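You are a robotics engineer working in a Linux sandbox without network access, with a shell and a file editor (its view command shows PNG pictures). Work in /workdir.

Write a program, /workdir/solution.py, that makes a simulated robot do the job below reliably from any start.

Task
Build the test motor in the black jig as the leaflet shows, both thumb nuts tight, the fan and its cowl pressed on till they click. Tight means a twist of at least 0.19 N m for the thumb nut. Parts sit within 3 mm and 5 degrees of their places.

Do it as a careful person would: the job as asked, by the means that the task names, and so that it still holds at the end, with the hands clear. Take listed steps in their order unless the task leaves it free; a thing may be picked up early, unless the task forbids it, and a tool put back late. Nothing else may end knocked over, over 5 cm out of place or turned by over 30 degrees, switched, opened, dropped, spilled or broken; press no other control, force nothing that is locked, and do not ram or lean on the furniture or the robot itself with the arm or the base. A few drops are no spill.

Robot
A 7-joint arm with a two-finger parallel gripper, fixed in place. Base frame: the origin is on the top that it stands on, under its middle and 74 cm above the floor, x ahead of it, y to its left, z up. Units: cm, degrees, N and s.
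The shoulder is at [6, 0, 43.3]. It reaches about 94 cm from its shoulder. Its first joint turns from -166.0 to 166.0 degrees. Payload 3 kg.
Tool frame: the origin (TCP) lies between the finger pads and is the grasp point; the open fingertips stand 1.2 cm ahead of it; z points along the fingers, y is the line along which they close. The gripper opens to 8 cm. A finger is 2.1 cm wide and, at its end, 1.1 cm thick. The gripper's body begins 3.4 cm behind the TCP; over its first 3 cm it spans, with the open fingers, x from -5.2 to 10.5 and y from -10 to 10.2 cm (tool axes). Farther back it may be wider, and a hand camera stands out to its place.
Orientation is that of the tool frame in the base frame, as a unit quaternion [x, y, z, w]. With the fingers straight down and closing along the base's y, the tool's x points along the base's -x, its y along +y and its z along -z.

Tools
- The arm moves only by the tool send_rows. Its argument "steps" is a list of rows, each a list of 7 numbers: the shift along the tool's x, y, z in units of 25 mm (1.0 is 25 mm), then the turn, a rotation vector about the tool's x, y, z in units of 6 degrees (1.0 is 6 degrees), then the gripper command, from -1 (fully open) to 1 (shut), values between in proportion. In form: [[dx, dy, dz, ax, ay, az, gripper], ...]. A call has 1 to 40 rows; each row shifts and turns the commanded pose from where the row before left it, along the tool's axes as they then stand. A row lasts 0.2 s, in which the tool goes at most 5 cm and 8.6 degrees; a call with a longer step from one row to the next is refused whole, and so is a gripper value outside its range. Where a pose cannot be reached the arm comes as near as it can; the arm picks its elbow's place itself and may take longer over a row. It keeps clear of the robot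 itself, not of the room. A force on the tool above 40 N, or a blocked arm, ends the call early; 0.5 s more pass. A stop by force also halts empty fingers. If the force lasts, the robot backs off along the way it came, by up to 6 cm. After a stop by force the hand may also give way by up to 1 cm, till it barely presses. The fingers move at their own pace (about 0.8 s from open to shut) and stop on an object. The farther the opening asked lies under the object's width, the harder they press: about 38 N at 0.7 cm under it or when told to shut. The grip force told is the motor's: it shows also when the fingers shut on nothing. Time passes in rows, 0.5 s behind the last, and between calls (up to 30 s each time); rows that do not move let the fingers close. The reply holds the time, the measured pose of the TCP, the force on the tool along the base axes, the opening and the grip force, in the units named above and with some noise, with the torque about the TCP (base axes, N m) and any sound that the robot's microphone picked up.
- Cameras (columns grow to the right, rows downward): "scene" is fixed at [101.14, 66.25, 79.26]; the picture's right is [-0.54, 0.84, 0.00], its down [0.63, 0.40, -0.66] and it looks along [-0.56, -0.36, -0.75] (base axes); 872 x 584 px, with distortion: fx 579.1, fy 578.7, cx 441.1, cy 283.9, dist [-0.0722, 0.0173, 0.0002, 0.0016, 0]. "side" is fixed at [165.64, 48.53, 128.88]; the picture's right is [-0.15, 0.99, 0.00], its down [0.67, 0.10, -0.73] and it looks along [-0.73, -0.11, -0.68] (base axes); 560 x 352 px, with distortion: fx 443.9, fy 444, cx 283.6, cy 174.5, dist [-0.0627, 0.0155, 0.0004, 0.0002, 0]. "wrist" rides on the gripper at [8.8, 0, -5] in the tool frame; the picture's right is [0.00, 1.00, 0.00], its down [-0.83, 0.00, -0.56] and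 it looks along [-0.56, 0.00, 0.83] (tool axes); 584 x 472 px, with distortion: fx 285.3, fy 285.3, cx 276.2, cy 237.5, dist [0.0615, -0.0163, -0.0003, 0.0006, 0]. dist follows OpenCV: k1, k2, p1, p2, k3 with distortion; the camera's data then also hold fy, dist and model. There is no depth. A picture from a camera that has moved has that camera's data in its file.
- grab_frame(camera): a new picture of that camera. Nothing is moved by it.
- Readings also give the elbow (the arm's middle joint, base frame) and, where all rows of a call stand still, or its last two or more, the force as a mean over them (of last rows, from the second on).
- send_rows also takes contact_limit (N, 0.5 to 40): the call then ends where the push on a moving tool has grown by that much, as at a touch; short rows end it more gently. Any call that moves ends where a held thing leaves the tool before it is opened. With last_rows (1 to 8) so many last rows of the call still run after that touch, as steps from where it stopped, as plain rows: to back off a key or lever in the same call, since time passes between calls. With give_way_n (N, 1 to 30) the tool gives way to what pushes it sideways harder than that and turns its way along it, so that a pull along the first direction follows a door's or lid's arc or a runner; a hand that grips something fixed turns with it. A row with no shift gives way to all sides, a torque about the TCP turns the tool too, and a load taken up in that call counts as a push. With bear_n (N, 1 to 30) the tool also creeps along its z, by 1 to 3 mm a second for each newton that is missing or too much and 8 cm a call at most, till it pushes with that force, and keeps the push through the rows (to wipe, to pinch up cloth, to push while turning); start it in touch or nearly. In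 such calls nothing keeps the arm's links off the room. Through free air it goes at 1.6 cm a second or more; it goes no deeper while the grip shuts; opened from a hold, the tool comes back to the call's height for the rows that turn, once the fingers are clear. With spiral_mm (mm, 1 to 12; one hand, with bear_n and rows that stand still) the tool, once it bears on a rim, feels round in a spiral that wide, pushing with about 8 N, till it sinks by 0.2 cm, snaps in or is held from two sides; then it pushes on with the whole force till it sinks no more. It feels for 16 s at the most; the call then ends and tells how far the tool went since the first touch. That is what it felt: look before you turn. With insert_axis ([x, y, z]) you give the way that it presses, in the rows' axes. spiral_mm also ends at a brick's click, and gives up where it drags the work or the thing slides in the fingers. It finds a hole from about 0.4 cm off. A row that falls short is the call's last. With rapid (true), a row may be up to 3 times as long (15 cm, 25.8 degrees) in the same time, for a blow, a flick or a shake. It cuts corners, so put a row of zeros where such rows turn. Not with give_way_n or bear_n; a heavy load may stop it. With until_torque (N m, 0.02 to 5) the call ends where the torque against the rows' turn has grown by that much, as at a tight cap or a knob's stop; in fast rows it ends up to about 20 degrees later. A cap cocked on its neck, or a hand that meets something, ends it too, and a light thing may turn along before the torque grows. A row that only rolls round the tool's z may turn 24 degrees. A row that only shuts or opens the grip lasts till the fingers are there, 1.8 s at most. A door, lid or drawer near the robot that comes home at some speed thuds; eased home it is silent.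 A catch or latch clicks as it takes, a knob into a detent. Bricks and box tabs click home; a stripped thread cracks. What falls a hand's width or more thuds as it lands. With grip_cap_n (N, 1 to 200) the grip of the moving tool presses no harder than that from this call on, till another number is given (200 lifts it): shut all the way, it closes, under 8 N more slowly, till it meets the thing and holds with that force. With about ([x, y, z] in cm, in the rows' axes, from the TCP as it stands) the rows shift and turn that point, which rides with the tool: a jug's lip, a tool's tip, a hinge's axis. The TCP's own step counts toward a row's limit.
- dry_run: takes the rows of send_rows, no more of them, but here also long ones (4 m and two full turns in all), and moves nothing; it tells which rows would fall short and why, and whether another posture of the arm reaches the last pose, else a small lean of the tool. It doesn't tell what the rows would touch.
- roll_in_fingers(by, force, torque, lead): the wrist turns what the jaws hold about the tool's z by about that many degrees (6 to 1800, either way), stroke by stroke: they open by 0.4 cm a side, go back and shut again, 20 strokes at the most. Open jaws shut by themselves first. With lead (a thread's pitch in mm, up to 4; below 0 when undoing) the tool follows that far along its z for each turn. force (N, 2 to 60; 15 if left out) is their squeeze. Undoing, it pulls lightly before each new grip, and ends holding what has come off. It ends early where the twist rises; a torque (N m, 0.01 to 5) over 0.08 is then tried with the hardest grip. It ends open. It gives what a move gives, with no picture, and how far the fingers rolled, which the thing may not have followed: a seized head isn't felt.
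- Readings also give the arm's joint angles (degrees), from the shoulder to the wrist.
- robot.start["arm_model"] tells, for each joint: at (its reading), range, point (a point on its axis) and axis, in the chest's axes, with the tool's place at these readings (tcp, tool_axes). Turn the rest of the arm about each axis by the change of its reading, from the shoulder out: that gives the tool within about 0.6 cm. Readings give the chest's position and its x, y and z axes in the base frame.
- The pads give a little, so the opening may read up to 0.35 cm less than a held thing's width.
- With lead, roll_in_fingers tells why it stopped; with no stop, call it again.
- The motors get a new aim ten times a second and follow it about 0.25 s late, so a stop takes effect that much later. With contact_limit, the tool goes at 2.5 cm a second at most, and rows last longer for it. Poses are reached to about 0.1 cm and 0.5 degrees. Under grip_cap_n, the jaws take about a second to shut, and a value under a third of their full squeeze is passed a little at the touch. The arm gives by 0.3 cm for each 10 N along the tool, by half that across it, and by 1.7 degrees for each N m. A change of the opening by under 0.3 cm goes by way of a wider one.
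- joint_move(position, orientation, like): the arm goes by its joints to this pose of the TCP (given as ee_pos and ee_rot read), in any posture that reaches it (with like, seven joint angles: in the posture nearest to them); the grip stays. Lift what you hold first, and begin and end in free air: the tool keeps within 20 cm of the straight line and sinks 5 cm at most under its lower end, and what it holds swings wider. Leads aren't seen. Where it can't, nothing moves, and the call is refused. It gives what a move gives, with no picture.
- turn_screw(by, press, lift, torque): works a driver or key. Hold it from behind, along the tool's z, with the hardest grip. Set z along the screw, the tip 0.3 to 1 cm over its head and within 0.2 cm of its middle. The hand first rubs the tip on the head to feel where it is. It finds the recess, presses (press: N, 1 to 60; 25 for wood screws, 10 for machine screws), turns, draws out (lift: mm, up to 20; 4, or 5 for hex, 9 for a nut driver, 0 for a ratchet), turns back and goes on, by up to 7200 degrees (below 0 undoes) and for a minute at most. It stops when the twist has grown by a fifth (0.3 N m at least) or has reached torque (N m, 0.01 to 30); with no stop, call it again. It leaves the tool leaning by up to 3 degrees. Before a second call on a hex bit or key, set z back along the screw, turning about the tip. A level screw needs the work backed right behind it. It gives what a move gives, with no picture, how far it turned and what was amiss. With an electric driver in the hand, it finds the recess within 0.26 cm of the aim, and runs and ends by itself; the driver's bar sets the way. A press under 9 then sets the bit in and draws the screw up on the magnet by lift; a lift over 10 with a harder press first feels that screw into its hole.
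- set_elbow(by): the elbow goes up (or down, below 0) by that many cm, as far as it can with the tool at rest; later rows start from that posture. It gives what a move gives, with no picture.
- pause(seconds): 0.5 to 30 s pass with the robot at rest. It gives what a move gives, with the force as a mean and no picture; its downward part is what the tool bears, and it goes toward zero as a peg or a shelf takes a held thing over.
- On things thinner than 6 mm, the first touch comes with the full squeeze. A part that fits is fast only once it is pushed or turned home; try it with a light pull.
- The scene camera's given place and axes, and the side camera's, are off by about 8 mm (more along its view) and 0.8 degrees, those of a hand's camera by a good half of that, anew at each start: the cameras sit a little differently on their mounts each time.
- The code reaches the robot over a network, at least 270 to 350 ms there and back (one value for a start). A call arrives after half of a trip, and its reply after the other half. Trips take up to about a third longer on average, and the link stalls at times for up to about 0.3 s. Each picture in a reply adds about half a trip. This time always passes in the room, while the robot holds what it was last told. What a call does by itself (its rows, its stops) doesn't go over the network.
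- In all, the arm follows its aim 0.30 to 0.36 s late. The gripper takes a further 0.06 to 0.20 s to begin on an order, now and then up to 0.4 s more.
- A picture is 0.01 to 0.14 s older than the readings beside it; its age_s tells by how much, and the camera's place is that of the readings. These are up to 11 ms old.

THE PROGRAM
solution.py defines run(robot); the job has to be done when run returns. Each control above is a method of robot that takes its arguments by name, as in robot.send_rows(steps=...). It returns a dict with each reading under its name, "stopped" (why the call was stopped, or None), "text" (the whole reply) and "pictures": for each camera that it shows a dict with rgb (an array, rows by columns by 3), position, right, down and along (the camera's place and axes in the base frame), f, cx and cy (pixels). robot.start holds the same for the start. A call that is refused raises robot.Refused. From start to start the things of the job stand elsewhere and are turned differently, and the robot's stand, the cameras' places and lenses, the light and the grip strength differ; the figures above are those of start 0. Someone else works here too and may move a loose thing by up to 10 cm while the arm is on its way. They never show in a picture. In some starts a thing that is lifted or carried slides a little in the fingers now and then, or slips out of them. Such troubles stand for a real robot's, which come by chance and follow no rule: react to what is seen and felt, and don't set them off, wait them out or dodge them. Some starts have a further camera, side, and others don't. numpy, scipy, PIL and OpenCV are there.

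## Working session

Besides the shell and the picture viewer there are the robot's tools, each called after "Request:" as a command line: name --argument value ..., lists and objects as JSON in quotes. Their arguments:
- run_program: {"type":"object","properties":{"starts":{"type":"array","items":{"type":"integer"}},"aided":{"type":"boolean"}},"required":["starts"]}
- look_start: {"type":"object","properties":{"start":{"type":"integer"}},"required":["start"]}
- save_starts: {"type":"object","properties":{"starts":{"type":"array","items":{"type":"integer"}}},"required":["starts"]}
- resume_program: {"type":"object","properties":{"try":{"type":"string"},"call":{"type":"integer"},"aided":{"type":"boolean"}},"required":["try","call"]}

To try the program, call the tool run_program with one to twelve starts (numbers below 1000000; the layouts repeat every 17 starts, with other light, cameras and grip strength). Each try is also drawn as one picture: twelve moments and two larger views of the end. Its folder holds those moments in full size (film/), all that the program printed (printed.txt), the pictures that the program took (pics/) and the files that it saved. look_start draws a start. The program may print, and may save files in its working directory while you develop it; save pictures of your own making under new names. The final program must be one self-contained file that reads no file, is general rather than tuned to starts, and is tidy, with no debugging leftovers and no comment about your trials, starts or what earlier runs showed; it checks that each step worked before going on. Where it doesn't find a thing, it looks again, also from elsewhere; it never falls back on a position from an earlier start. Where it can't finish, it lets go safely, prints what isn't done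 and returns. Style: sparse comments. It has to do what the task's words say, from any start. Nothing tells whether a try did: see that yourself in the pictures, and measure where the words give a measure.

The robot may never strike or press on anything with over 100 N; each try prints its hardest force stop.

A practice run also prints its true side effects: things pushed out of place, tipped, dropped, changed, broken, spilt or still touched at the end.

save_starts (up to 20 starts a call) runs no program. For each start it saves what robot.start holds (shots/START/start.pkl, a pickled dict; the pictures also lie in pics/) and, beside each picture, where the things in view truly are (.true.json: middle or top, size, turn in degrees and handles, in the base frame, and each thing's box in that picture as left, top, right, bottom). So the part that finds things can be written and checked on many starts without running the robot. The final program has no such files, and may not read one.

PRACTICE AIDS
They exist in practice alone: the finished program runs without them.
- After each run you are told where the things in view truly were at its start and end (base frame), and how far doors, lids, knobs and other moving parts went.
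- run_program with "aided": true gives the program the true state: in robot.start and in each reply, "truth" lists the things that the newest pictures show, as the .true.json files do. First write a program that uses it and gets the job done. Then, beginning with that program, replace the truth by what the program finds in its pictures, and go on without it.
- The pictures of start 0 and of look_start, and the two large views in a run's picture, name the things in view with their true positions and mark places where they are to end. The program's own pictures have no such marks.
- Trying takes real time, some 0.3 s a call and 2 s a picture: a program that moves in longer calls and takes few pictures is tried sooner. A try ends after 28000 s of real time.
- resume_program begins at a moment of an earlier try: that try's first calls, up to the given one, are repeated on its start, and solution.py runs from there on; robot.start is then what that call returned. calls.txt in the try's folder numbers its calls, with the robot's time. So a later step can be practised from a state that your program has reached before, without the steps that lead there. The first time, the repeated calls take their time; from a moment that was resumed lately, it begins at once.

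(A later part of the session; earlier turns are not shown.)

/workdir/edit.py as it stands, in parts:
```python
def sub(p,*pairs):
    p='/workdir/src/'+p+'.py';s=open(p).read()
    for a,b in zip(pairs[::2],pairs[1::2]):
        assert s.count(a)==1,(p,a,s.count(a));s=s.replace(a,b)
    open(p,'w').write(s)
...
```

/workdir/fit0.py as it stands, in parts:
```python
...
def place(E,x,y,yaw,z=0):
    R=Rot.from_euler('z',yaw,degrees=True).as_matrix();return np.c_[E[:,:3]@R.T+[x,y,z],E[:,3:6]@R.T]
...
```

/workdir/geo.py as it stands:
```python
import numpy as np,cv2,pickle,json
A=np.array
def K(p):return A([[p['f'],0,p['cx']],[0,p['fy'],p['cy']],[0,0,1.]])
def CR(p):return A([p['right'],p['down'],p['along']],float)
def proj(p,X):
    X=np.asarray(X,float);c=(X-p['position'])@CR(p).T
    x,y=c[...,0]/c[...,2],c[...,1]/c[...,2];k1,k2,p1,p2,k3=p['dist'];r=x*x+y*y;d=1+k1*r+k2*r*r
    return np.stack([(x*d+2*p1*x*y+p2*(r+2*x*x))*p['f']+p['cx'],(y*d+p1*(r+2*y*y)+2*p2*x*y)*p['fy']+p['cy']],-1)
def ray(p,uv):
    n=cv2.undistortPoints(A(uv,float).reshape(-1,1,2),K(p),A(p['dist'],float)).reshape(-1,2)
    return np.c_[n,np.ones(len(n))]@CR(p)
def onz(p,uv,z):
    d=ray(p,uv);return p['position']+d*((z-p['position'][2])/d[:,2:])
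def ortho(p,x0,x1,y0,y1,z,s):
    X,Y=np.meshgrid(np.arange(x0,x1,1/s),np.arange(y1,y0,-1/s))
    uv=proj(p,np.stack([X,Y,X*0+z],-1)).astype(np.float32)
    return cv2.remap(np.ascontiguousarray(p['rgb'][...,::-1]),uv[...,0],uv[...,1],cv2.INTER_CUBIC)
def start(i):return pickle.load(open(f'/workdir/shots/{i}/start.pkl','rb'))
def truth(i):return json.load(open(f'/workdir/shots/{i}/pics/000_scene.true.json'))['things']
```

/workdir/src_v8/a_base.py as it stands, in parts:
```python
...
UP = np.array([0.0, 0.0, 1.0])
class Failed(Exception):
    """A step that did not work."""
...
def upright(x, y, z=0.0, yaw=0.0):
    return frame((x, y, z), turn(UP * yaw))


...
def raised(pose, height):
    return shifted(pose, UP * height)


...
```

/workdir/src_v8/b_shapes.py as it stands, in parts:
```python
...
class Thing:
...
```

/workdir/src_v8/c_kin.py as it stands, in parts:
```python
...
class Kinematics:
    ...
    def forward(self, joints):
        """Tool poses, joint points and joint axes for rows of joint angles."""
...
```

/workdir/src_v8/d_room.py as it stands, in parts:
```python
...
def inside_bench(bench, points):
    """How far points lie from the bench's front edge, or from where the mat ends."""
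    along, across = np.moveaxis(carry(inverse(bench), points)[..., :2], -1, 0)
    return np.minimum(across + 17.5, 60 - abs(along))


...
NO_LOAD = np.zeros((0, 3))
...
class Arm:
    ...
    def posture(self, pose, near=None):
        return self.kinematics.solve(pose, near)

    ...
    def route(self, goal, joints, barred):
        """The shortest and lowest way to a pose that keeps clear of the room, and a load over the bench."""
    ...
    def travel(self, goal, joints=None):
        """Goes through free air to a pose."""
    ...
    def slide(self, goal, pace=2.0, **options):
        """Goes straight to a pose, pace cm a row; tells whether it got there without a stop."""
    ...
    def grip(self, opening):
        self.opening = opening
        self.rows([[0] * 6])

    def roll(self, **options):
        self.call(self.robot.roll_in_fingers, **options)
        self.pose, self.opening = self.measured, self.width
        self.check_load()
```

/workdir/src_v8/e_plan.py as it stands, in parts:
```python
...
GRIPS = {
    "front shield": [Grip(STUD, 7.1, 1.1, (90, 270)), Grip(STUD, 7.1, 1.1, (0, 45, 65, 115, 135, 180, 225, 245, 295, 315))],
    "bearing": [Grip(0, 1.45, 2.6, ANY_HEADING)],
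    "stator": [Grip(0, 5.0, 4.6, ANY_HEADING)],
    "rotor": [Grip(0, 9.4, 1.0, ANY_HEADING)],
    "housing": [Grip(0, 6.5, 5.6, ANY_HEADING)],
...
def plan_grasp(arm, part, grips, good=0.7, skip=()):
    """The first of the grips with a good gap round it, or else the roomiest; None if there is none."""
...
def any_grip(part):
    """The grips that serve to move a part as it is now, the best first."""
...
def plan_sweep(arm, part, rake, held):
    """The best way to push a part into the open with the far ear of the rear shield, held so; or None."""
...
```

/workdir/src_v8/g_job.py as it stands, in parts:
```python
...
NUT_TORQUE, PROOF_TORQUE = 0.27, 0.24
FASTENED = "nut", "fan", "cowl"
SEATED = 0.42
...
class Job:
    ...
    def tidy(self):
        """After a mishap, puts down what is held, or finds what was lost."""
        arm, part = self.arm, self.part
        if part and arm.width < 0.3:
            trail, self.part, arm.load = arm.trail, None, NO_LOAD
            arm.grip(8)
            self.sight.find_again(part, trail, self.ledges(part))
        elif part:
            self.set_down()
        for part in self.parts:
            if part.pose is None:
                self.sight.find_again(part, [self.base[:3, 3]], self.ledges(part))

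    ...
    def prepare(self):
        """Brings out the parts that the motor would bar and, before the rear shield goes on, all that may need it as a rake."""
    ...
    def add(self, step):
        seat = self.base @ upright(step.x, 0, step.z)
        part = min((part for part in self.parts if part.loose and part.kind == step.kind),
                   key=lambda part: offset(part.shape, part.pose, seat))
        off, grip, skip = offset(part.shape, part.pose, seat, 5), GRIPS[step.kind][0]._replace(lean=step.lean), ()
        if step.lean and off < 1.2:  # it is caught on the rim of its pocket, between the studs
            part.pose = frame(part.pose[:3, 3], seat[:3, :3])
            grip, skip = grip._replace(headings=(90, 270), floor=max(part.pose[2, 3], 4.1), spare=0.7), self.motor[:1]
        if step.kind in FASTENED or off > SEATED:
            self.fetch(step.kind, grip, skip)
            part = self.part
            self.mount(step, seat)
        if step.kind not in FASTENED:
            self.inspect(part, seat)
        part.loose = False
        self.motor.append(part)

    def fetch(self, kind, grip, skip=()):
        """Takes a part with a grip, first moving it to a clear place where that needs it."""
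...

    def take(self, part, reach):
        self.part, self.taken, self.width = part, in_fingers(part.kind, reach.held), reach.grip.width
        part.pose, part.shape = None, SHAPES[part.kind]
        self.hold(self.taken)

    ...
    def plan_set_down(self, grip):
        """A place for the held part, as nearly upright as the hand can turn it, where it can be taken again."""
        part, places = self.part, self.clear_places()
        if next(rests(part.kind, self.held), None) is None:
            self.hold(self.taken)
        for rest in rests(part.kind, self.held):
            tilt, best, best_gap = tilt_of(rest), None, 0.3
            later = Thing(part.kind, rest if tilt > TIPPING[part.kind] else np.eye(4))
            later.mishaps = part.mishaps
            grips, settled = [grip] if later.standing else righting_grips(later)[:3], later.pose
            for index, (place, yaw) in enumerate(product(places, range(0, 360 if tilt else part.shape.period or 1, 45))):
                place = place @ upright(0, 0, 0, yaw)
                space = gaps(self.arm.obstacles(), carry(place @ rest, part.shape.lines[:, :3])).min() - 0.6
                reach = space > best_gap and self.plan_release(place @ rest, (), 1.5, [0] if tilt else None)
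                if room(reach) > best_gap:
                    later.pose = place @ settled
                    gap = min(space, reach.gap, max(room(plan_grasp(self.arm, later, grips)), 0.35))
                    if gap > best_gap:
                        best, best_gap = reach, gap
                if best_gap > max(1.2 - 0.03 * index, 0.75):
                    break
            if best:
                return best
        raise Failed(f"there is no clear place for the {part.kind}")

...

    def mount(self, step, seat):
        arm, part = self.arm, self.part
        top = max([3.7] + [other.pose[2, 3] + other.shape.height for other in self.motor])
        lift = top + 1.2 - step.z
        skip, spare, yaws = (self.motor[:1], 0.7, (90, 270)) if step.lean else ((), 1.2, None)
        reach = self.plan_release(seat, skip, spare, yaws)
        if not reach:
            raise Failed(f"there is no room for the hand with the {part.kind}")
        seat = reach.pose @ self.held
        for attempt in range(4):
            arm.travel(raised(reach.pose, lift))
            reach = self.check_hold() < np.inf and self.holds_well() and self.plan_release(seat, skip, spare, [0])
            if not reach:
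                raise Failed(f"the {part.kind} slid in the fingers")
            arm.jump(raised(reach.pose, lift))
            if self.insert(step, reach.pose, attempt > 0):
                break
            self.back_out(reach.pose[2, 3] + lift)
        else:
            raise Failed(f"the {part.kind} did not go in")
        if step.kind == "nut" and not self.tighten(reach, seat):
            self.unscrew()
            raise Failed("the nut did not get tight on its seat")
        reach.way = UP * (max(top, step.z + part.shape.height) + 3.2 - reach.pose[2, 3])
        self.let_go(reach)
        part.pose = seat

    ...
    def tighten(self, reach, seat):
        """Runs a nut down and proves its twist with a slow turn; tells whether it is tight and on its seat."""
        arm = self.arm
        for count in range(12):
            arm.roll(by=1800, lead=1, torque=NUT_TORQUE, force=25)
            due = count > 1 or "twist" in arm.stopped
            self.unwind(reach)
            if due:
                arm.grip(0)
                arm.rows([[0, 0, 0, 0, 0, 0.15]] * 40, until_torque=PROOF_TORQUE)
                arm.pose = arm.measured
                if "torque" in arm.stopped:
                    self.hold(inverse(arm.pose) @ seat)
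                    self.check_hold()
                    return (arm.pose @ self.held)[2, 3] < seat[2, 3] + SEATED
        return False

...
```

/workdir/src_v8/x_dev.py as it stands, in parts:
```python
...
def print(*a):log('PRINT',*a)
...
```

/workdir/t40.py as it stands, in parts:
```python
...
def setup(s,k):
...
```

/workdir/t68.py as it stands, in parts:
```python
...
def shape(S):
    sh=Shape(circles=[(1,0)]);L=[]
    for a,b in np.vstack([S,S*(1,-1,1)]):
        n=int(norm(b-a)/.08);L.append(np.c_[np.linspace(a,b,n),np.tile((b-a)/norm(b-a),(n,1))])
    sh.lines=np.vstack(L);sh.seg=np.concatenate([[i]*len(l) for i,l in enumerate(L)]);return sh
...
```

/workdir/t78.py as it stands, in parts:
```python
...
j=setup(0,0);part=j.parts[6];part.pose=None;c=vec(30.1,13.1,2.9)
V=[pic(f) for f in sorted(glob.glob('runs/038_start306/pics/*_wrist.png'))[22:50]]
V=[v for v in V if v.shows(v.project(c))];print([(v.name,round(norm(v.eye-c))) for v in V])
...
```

View /workdir/runs/043_start325/film.png

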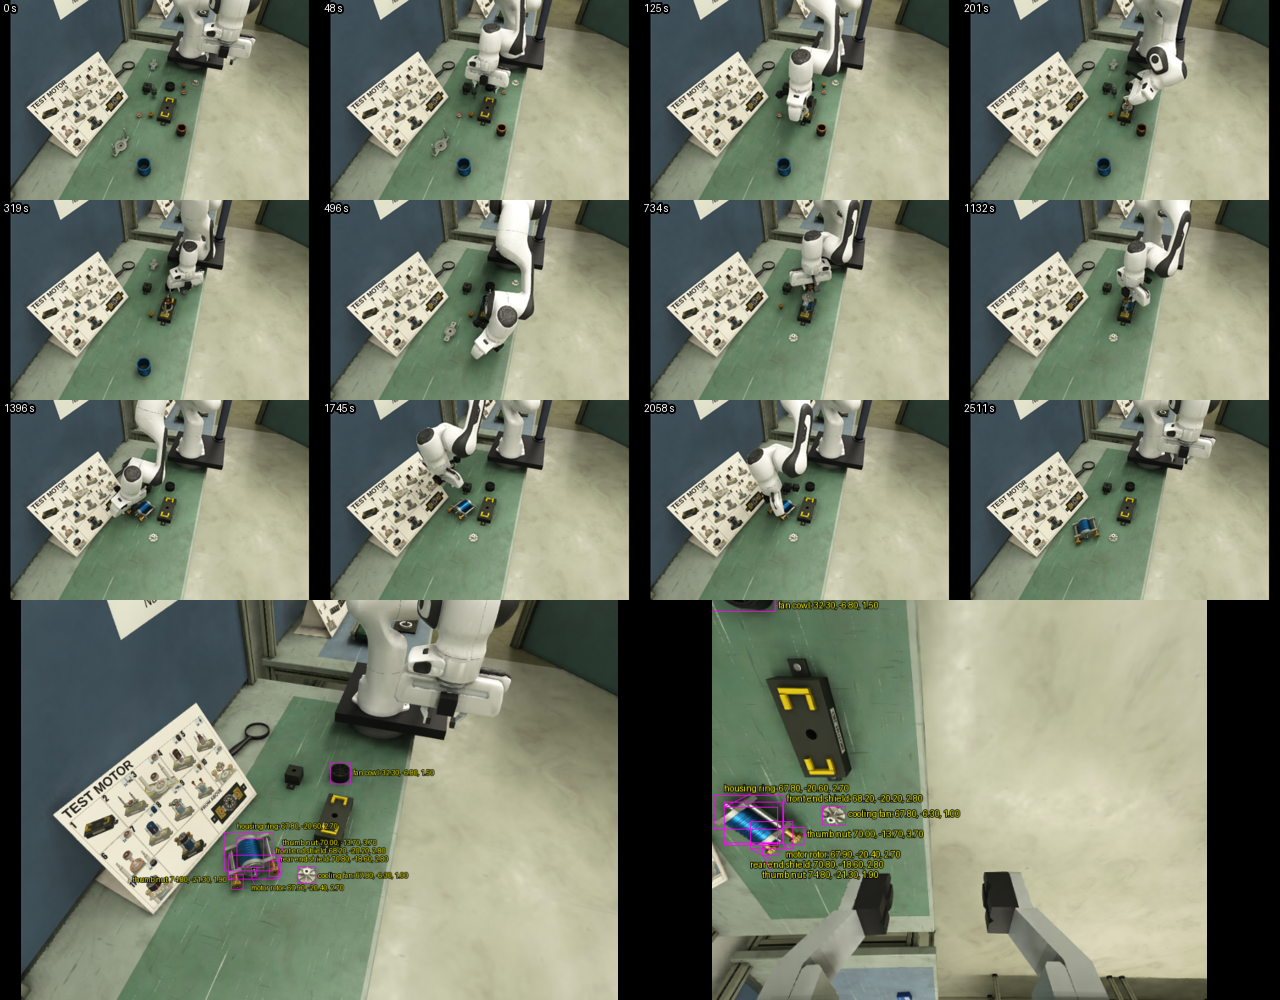

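View /workdir/runs/043_start331/film.png

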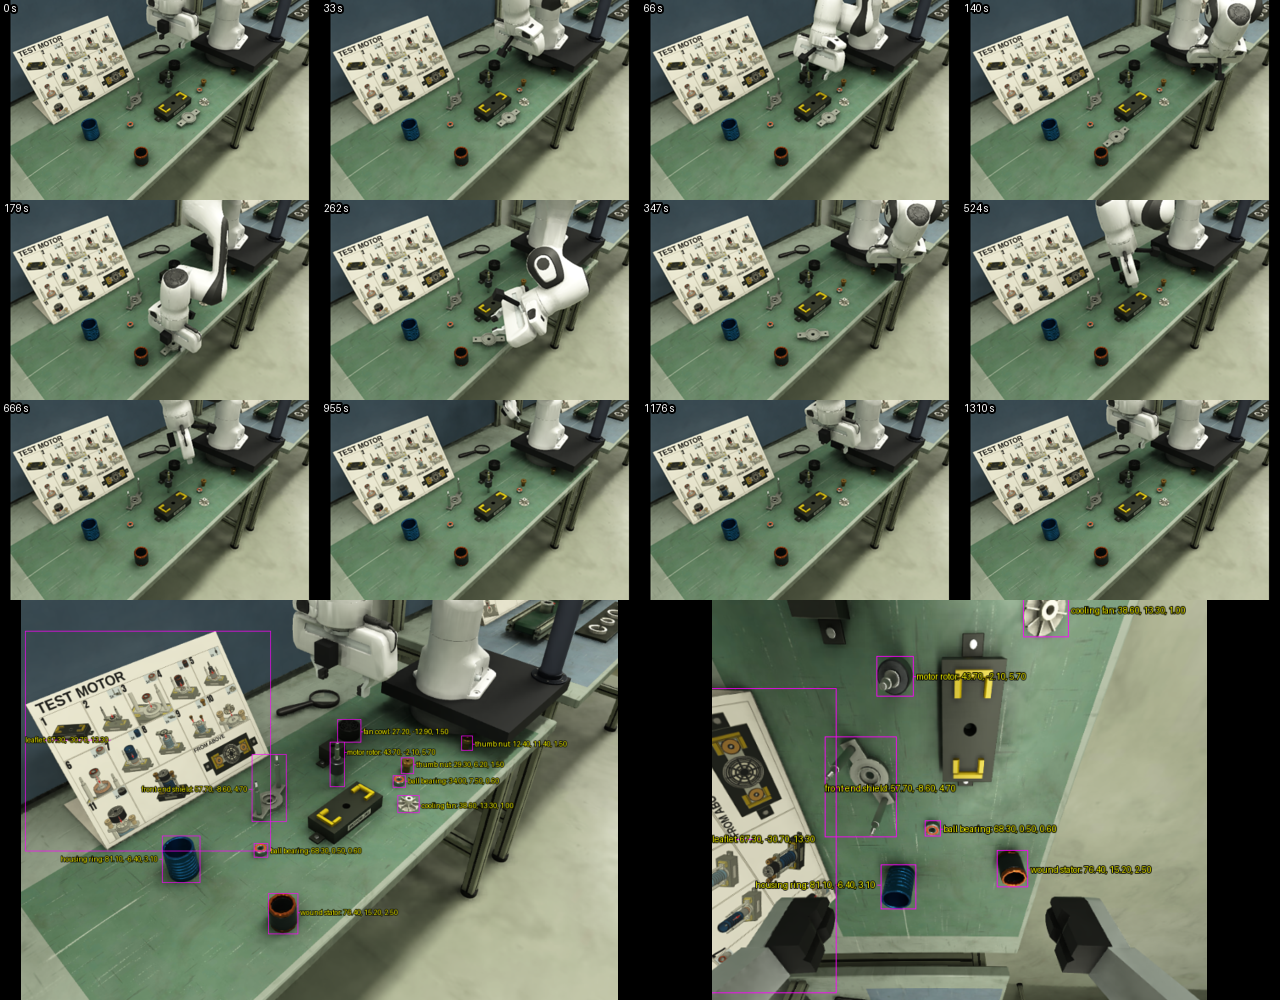

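```bash
cd /workdir; cd runs/043_start325; grep -n "roll" calls.txt | tr '\n' ';'; echo; awk '$1>=330 && $1<=480 {printf "%s:%d:%s ", $1,$2,substr($4,1,1)}' calls.txt; echo; ls pics | grep png | tr '\n' ' ' | sed 's/_wrist.png//g'; echo; cd ../043_start331;  awk '$1>=36 && $1<=190 {printf "%s:%d:%s ", $1,$2,substr($4,1,1)}' calls.txt; echo;  ls pics | grep png | tr '\n' ' ' | sed 's/_wrist.png//g'
```

```text
323:323 733.5 s roll_in_fingers;327:327 812.8 s roll_in_fingers;331:331 869.1 s roll_in_fingers;358:358 984.3 s roll_in_fingers;362:362 1063.9 s roll_in_fingers;366:366 1132.0 s roll_in_fingers;
330:822:s 331:869:r 332:871:s 333:872:s 334:873:s 335:875:s 336:876:s 337:877:g 338:880:s 339:882:s 340:884:j 341:884:g 342:887:s 343:890:j 344:892:j 345:892:g 346:893:j 347:896:s 348:897:s 349:899:s 350:900:s 351:904:j 352:907:j 353:907:g 354:909:j 355:911:s 356:913:j 357:915:s 358:984:r 359:986:s 360:991:s 361:993:s 362:1063:r 363:1065:s 364:1071:s 365:1073:s 366:1132:r 367:1133:s 368:1135:j 369:1137:j 370:1140:j 371:1140:g 372:1144:j 373:1144:g 374:1151:j 375:1151:g 376:1154:s 377:1156:j 378:1157:g 379:1158:j 380:1161:s 381:1162:s 382:1164:s 383:1165:s 384:1167:j 385:1167:g 386:1169:g 387:1173:j 388:1175:j 389:1175:g 390:1178:j 391:1179:s 392:1181:s 393:1183:s 394:1185:j 395:1186:g 396:1188:s 397:1190:j 398:1190:g 399:1193:j 400:1196:j 401:1196:g 402:1200:j 403:1200:g 404:1205:j 405:1206:g 406:1209:j 407:1211:j 408:1211:g 409:1239:j 410:1239:g 411:1242:s 412:1245:j 413:1245:g 414:1247:j 415:1249:s 416:1250:s 417:1251:s 418:1253:j 419:1257:j 420:1257:g 421:1261:j 422:1261:g 423:1266:j 424:1266:g 425:1270:j 426:1271:j 427:1271:g 428:1297:j 429:1297:g 430:1300:s 431:1304:j 432:1304:g 433:1306:j 434:1308:s 435:1309:s 436:1310:s 437:1312:j 438:1315:j 439:1315:g 440:1319:j 441:1319:g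 442:1324:j 443:1324:g 444:1328:j 445:1329:j 446:1329:g 447:1335:j 448:1336:g 449:1338:s 450:1341:j 451:1342:g 452:1344:j 453:1345:s 454:1347:s 455:1348:s 456:1350:j 457:1353:j 458:1353:g 459:1356:j 460:1357:g 461:1361:j 462:1362:g 463:1365:j 464:1367:j 465:1367:g 466:1387:j 467:1387:g 468:1390:s 469:1393:j 470:1393:g 471:1396:j 472:1397:s 473:1399:s 474:1400:s 475:1402:j 476:1405:j 477:1406:g 478:1409:j 479:1410:g 480:1414:j 
000_scene.png 000_side.png 000 001_scene.png 004 006 009 011 013 016 019 021 024 026 029 032 036 040 043 046 049 053 063 074 077 079 081 084 086 090 099 110 113 115 118 121 130 140 143 145 147 150 158 168 171 173 175 180 190 199 202 204 206 209 218 228 230 232 234 238 245 251 258 262 268 271 278 281 288 290 297 301 308 311 318 321 329 336 342 344 346 348 351 360 382 386 390 398 420 422 424 427 434 435 438 444 447 451 453 455 458 460 463 471 473 475 478 480 483 490 492 495 498 500 503 510 512 514 517 519 522 530 532 534 537 539 542 549 551 554 557 560 562 564 567 569 572 579 581 583 587 589 591 593 595 597 601 611 613 615 619 621 624 632 634 636 638 641 644 651 653 655 658 660 663 670 672 674 677 680 683 690 692 694 696 698 701 708 710 712 714 717 720 727 729 731 734 736 739 742 744 746 748 750 752 755 758 760 764 767 769 771 773 775 778 785 787 789 791 794 797 804 806 808 810 812 815 822 824 826 828 830 833 840 842 844 847 849 852 859 861 863 865 867 870 877 879 881 883 885 888 895 897 900 902 904 906 908 911 913 916 924 925 929 931 933 
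36:66:j 37:66:g 38:97:j 39:98:g 40:101:s 41:103:j 42:103:g 43:105:j 44:108:s 45:109:s 46:111:s 47:112:s 48:113:g 49:116:j 50:118:j 51:118:g 52:121:j 53:125:s 54:126:s 55:128:s 56:139:j 57:140:g 58:146:j 59:146:g 60:150:s 61:152:j 62:152:g 63:155:j 64:157:j 65:157:g 66:160:j 67:161:g 68:167:j 69:167:g 70:170:s 71:172:j 72:172:g 73:174:j 74:176:s 75:179:s 76:180:s 77:182:s 78:182:g 79:187:j 80:187:g 81:191:j 82:196:s 83:197:s 84:199:s 85:201:j 86:202:g 87:204:s 88:207:j 89:208:g 90:210:j 91:213:s 92:214:s 93:216:s 94:217:s 95:218:g 96:229:j 97:231:j 98:233:j 99:234:g 100:237:g 101:246:j 102:248:j 103:249:g 104:252:j 105:256:s 106:258:s 107:259:s 108:261:j 109:264:j 110:265:g 111:268:j 112:269:g 113:285:j 114:286:g 115:291:j 116:292:g 117:294:s 118:297:j 119:298:g 120:300:j 121:303:s 122:304:s 123:306:s 124:307:s 125:307:g 126:318:j 127:320:s 128:323:j 129:323:g 130:327:j 131:327:g 132:347:j 133:347:g 134:353:j 135:353:g 136:357:s 137:360:j 138:360:g 139:363:j 140:365:s 141:366:s 142:368:s 143:369:s 144:370:g 145:379:j 146:380:j 147:382:s 148:385:j 149:386:g 150:389:j 151:389:g 152:396:j 153:396:g 154:399:j 155:399:g 156:402:j 157:403:g 158:404:j 159:405:g 160:408:j 161:408:g 162:411:j 163:411:g 164:417:j 165:417:g 166:419:j 167:420:g 168:422:j 169:423:g 170:425:j 171:426:g 172:450:j 173:450:g 174:453:j 175:453:g 176:486:j 177:487:g 178:490:j 179:490:g 180:523:j 181:523:g 182:526:j 183:527:g 184:561:j 185:562:g 186:564:j 187:565:g 188:567:j 189:567:g 190:592:j 
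000_scene.png 000_side.png 000 001_scene.png 004 006 009 011 014 016 019 021 023 026 029 032 036 040 043 046 049 053 060 064 072 074 078 081 084 086 090 097 099 106 110 117 122 123 127 135 137 140 142 145 152 157 159 162 164 167 174 179 182 184 186 188 190 192 195 197 199 201 203 206 208 211 213 216 218 221 223 225 228 230 233 235 238 240 242 244 246 248 250 252 255 257 259 261 264 268 271 273 275 278 282 284 287 289 291 293 295 297 299 301 303 305 307 310 314 318 321 323 325 328 333 337 339 341 344 346 348 350 352 354 356 358 360 362 364 366 369 371 375 
```

```bash
cd /workdir; cat > t84.py <<'EOF'
import cv2,numpy as np,sys,json
run=sys.argv[1];ims=[]
for n in sys.argv[2:]:
    f=f'runs/{run}/pics/{n}_wrist';im=cv2.resize(cv2.imread(f+'.png'),(400,323),interpolation=cv2.INTER_AREA)
    cv2.putText(im,n+' '+str(np.round(json.load(open(f+'.json'))['position']).astype(int)),(4,20),0,.6,(0,255,255),2);ims.append(im)
ims+=[0*ims[0]]*(-len(ims)%4)
cv2.imwrite(f'v/{run}.png',np.vstack([np.hstack(ims[i:i+4]) for i in range(0,len(ims),4)]))
EOF
python3 t84.py 043_start325 360 382 386 390 398 420 422 424 427 434 435 438; python3 t84.py 043_start331 117 122 123 127 135 137 140 142 145 152 157 159 162 164 167 174 ; grep -c grab runs/043_start325/calls.txt; ls runs/043_start325/pics/*.png | wc -l; grep grab runs/043_start325/calls.txt | awk '{printf "%s ",$1}' | cut -c1-520; echo; grep grab runs/043_start331/calls.txt | awk '{printf "%s ",$1}' | cut -c1-220
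```

```text
253
256
1 3 5 7 9 11 13 15 17 19 21 23 26 29 32 35 37 39 42 50 59 61 63 65 67 69 72 80 89 92 94 96 99 107 116 118 120 122 125 132 141 143 145 147 151 160 169 171 173 175 178 186 195 197 199 201 204 211 216 223 226 232 235 241 244 250 252 259 262 269 272 278 281 289 295 301 303 305 307 310 318 337 341 345 353 371 373 375 378 385 386 389 395 398 401 403 405 408 410 413 420 422 424 427 429 432 439 441 443 446 448 451 458 460 462 465 467 470 477 479 481 484 486 489 496 498 500 503 506 508 510 513 515 518 525 527 529 532 534 53

1 3 5 7 9 11 13 15 17 19 21 23 26 29 32 35 37 39 42 48 51 57 59 62 65 67 69 72 78 80 86 89 95 99 100 103 110 112 114 116 119 125 129 131 133 135 138 144 149 151 153 155 157 159 161 163 165 167 169 171 173 175 177 179 181
```

View /workdir/v/043_start325.png

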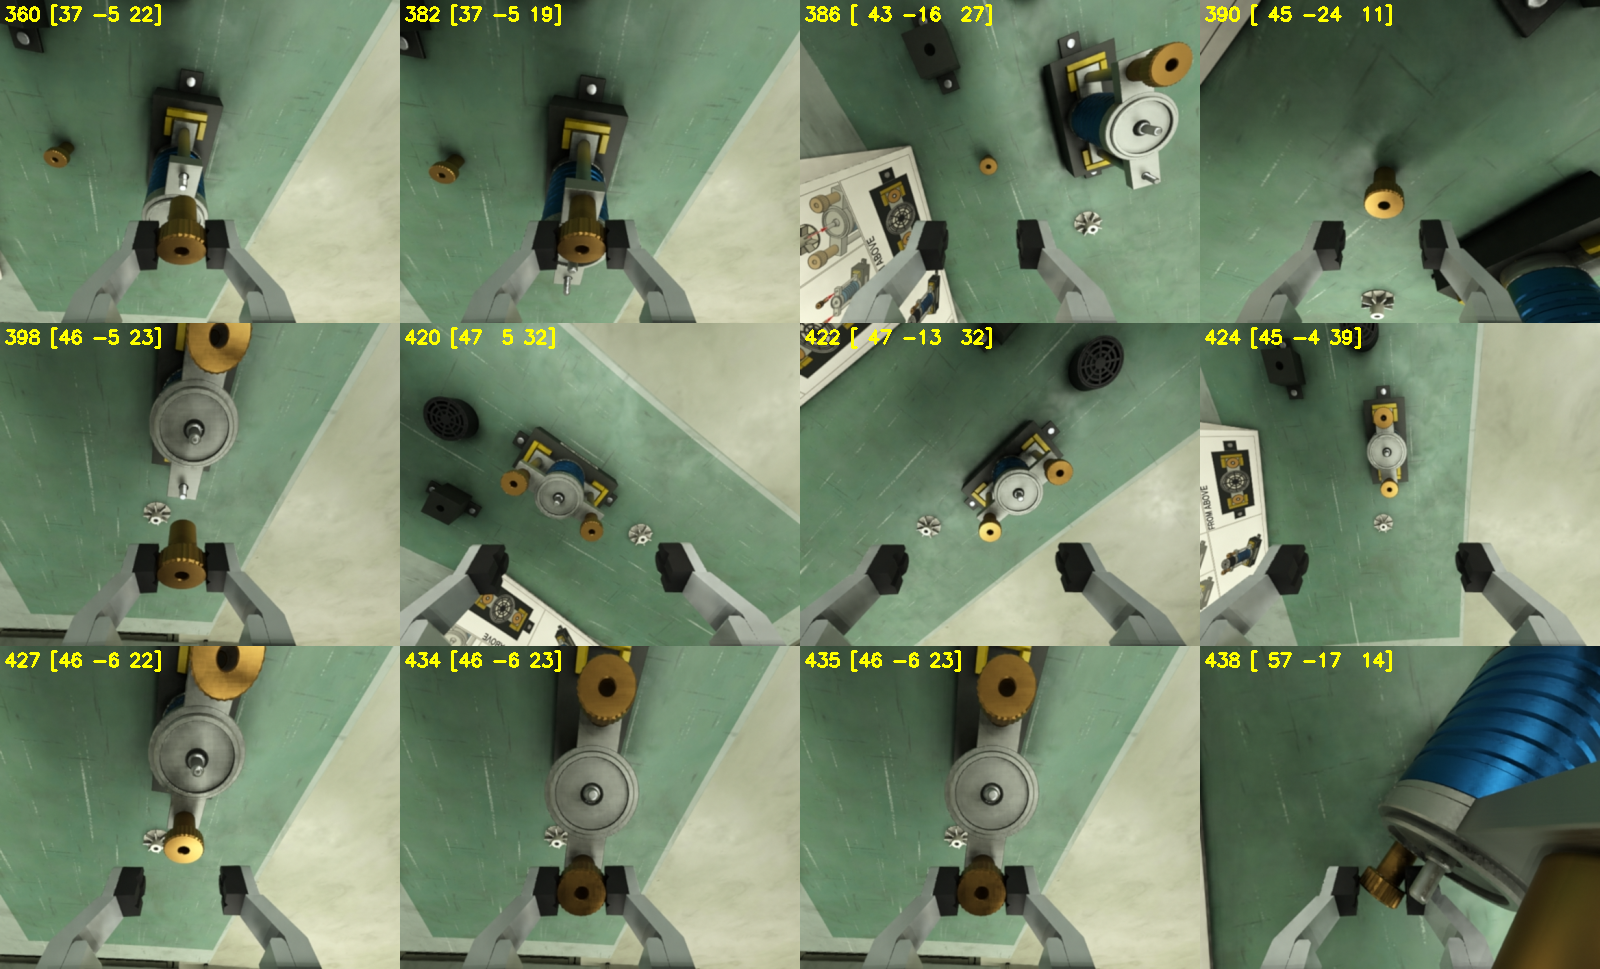

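View /workdir/v/043_start331.png

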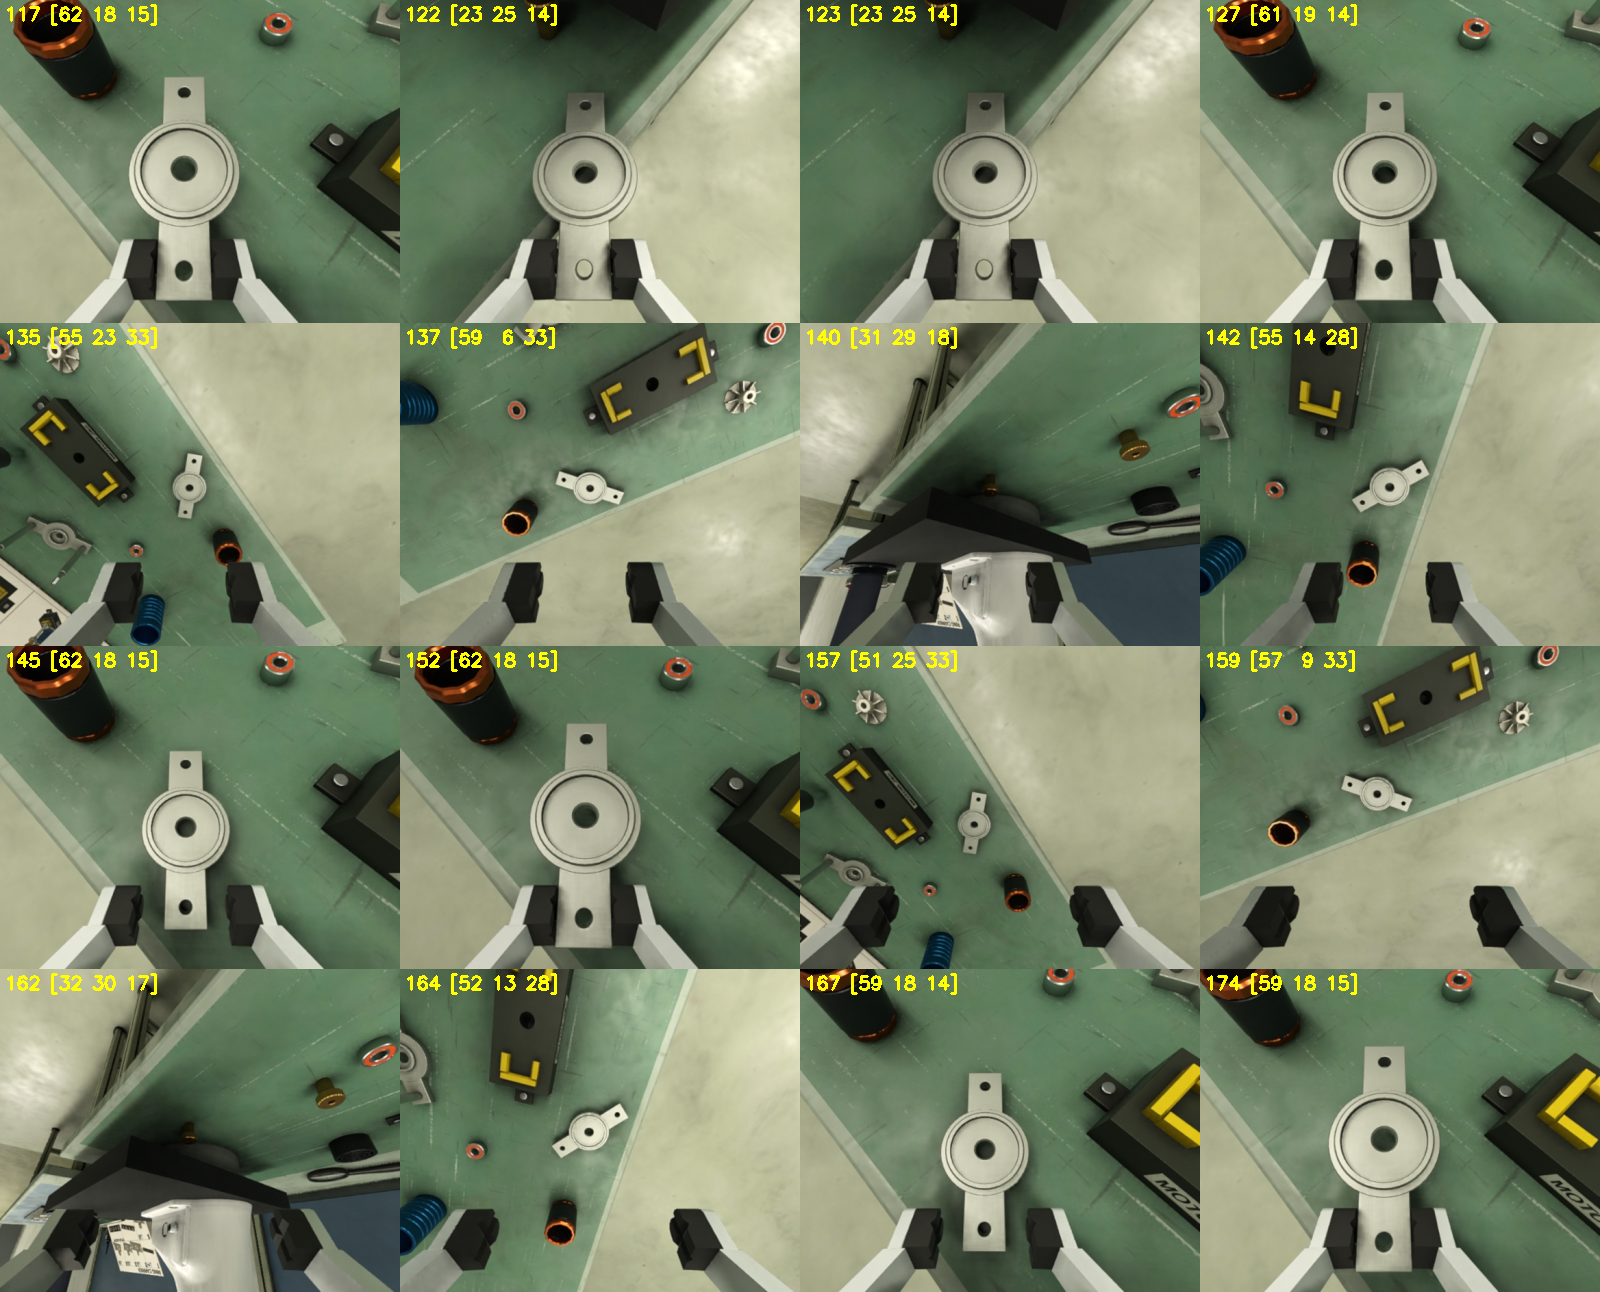

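```bash
cd /workdir; export OMP_NUM_THREADS=1 OPENBLAS_NUM_THREADS=1; for n in 174 179 182; do cut -c1-140 runs/043_start331/pics/${n}_wrist.json; echo; done; cat > t85.py <<'EOF'
from t40 import *
def show(j,goal,joints):
    a=j.arm;q0=a.joints;out=[]
    for pose,q in a.route(goal,joints,[]):
        T=a.kinematics.forward(np.linspace(q0,q,6))[0];c=(T@j.held)[:,:3,3];q0=q
        out.append(' '.join(f'{i:.0f}/{z:.0f}' for i,z in zip(inside_bench(j.base,c),c[:,2])))
    return ' | '.join(out)
for s in map(int,sys.argv[1:]):
    j=setup(s,0);t0=time.time()
    def pick(part,grips=None,skip=()):
        r=plan_grasp(j.arm,part,grips or any_grip(part));j.take(part,r);j.arm.pose=r.above;j.arm.joints=r.joints[-1];j.arm.width=r.grip.width;return True
    def set_down(g=None):
        r=j.plan_set_down(g or GRIPS[j.part.kind][0]);G=raised(r.pose,2);print(s,' down',j.part.kind,show(j,G,j.arm.posture(G)),flush=True);j.part.pose=r.pose@j.held;j.arm.load=NO_LOAD;j.part=None
    def rake(part,grip):
        j.fetch('rear shield',grip);w=plan_sweep(j.arm,part,j.part,j.held);t1=time.time();print(s,'RAKE',show(j,w.poses[0],w.joints),f'{time.time()-t1:.0f}s',flush=True)
        j.arm.pose=w.poses[-1];j.arm.joints=j.arm.posture(j.arm.pose,w.joints)
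        part.pose=upright(*w.end);set_down()
    j.pick,j.set_down,j.rake=pick,set_down,rake
    j.prepare()
EOF
(timeout 100 python3 t85.py 8 14 > /tmp/b0.txt 2>&1 & timeout 100 python3 t85.py 0 12 > /tmp/b1.txt 2>&1; wait); cat /tmp/b0.txt /tmp/b1.txt
```

```text
{"position": [58.77, 18.1, 15.0], "right": [-0.6784, -0.7347, -0.0011], "down": [-0.6987, 0.6458, -0.3079], "along": [0.227, -0.2083, -0.951

{"position": [48.28, 24.56, 33.05], "right": [0.5324, 0.8465, 0.0014], "down": [0.7994, -0.5033, 0.3281], "along": [0.2784, -0.1737, -0.9446

{"position": [53.85, 8.15, 33.17], "right": [-0.9262, 0.3771, 0.0022], "down": [0.3566, 0.8737, 0.3307], "along": [0.1227, 0.3071, -0.9437],

8  down rear shield 9/3 8/3 8/4 7/4 7/5 6/6 | 6/6 7/5 8/4 9/4 10/3 12/2
8  down rear shield 12/3 11/3 10/2 9/2 8/2 8/2
8 RAKE 8/3 7/5 6/6 6/8 5/11 5/13 | 5/13 3/8 2/5 1/2 0/2 -0/2 1s
8  down rear shield 13/1 12/3 11/5 10/7 9/9 9/11 | 9/11 10/10 11/9 10/8 9/8 8/8 | 8/8 8/7 8/6 8/4 8/3 8/2
14 RAKE 13/3 14/3 15/2 15/2 14/2 13/2 0s
14  down rear shield 23/1 21/3 19/5 17/7 14/9 11/12 | 11/12 11/10 11/8 11/6 11/4 11/2
0  down rear shield 15/3 13/13 12/22 13/29 16/35 18/37 | 18/37 15/32 13/26 11/22 11/18 12/15 | 12/15 10/11 10/8 10/6 10/3 11/2
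0 RAKE 11/3 9/3 7/2 5/2 3/2 1/2 0s
0  down rear shield 13/1 12/3 11/5 10/7 9/9 9/11 | 9/11 10/7 12/5 13/4 12/7 9/12 | 9/12 9/10 9/8 10/6 11/4 11/2
0  down bearing 21/2 21/4 21/6 21/8 21/10 21/12 | 21/12 22/11 22/9 22/7 23/4 23/2
12  down rear shield 16/3 15/3 14/2 13/2 12/2 11/2
12 RAKE 11/3 11/3 11/4 11/5 11/5 11/6 | 11/6 14/5 17/4 19/3 21/3 22/2 0s
12  down rear shield 18/1 18/1 17/0 16/0 14/1 11/2
```

```bash
cd /workdir; export OMP_NUM_THREADS=1 OPENBLAS_NUM_THREADS=1; cat > ed_tmp.py <<'EOF'
from edit import *
sub('g_job','''                reach = space > best_gap and''','''                space = min(space, max((inside_bench(self.sight.bench, place[None, :3, 3])[0] - 6) / 5, 0.6))
                reach = space > best_gap and''',
'''        if step.kind in FASTENED or off > SEATED:
            self.fetch''','''        if step.kind == "nut" and off < 1.6:  # it is on its stud, so lifting it would lift the motor
            self.finish(step, self.regrip(part, seat), seat)
        elif step.kind in FASTENED or off > SEATED:
            self.fetch''',
'''    def take(self, part, reach):''','''    def regrip(self, part, seat):
        """Brings the open fingers round a nut on its stud."""
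        arm = self.arm
        reach = plan_grasp(arm, Thing(part.kind, seat), GRIPS[part.kind], skip=(part,))
        if not reach:
            raise Failed(f"there is no room for the hand at the {part.kind}")
        reach.way = 5 * UP
        arm.grip(reach.opening)
        arm.travel(raised(reach.pose, 5))
        if not arm.slide(reach.pose, 0.5, contact_limit=5):
            arm.slide(raised(reach.pose, 5))
            part.pose = None
            raise Failed(f"the fingers did not get round the {part.kind}")
        self.take(part, reach)
        return reach

    def take(self, part, reach):''',
'''        arm, part = self.arm, self.part
        top = max([3.7] + [other.pose[2, 3] + other.shape.height for other in self.motor])
        lift = top + 1.2 - step.z
''','''        arm, part = self.arm, self.part
        lift = self.top() + 1.2 - step.z
''',
'''    def mount(self, step, seat):''','''    def top(self):
        return max([3.7] + [part.pose[2, 3] + part.shape.height for part in self.motor])

    def mount(self, step, seat):''',
'''            raise Failed(f"the {part.kind} did not go in")
        if step.kind == "nut"''','''            raise Failed(f"the {part.kind} did not go in")
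        self.finish(step, reach, seat)

    def finish(self, step, reach, seat):
        """Lets go of a part in its seat, tightening it first if it is a nut."""
        part = self.part
        if step.kind == "nut"''',
'''(max(top, step.z''','''(max(self.top(), step.z''',
'''            arm.roll(by=1800, lead=1, torque=NUT_TORQUE, force=25)
            due = count > 1 or "twist" in arm.stopped
''','''            with suppress(Slipped):  # the fingers may have missed a nut that is still there
                arm.roll(by=1800, lead=1, torque=NUT_TORQUE, force=25)
            due = count > 1 or "twist" in arm.stopped or arm.width < 0.3
''',
'''        reach.way = 5 * UP
''','''''')
EOF
python3 ed_tmp.py; (timeout 100 python3 t85.py 8 14 > /tmp/b0.txt 2>&1 & timeout 100 python3 t85.py 0 12 > /tmp/b1.txt 2>&1; wait); cat /tmp/b0.txt /tmp/b1.txt; grep -n "def add" -A22 src/g_job.py
```

```text
8  down rear shield 9/3 8/3 8/4 7/4 7/5 6/6 | 6/6 7/5 8/4 9/4 10/3 12/2
8  down rear shield 12/3 11/3 11/4 11/5 11/5 12/6 | 12/6 9/5 7/4 6/4 5/4 6/5 | 6/5 7/4 7/4 8/3 9/2 10/2
8 RAKE 10/3 7/3 5/2 3/2 1/2 -0/2 0s
8  down rear shield 13/1 10/6 8/12 7/18 8/25 10/32 | 10/32 8/26 7/20 7/14 8/8 10/2
14 RAKE 13/3 14/3 15/2 15/2 14/2 13/2 0s
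14  down rear shield 23/1 21/3 19/5 17/7 14/9 11/12 | 11/12 11/10 11/8 11/6 11/4 11/2
0  down rear shield 15/3 13/13 12/22 13/29 16/35 18/37 | 18/37 15/32 13/26 11/22 11/18 12/15 | 12/15 10/11 10/8 10/6 10/3 11/2
0 RAKE 11/3 9/3 7/2 5/2 3/2 1/2 0s
0  down rear shield 13/1 12/3 11/5 10/7 9/9 9/11 | 9/11 10/7 12/5 13/4 12/7 9/12 | 9/12 9/10 9/8 10/6 11/4 11/2
0  down bearing 21/2 21/4 21/6 21/8 21/10 21/12 | 21/12 22/11 22/9 22/7 23/4 23/2
12  down rear shield 16/3 15/3 14/2 13/2 12/2 11/2
12 RAKE 11/3 11/3 11/4 11/5 11/5 11/6 | 11/6 14/5 17/4 19/3 21/3 22/2 0s
12  down rear shield 18/1 18/1 17/0 16/0 14/1 11/2
89:    def add(self, step):
90-        seat = self.base @ upright(step.x, 0, step.z)
91-        part = min((part for part in self.parts if part.loose and part.kind == step.kind),
92-                   key=lambda part: offset(part.shape, part.pose, seat))
93-        off, grip, skip = offset(part.shape, part.pose, seat, 5), GRIPS[step.kind][0]._replace(lean=step.lean), ()
94-        if step.lean and off < 1.2:  # it is caught on the rim of its pocket, between the studs
95-            part.pose = frame(part.pose[:3, 3], seat[:3, :3])
96-            grip, skip = grip._replace(headings=(90, 270), floor=max(part.pose[2, 3], 4.1), spare=0.7), self.motor[:1]
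97-        if step.kind == "nut" and off < 1.6:  # it is on its stud, so lifting it would lift the motor
98-            self.finish(step, self.regrip(part, seat), seat)
99-        elif step.kind in FASTENED or off > SEATED:
100-            self.fetch(step.kind, grip, skip)
101-            part = self.part
102-            self.mount(step, seat)
103-        if step.kind not in FASTENED:
104-            self.inspect(part, seat)
105-        part.loose = False
106-        self.motor.append(part)
107-
108-    def fetch(self, kind, grip, skip=()):
109-        """Takes a part with a grip, first moving it to a clear place where that needs it."""
110-        for _ in range(8):
111-            parts = [part for part in self.parts if part.loose and part.kind == kind]
```

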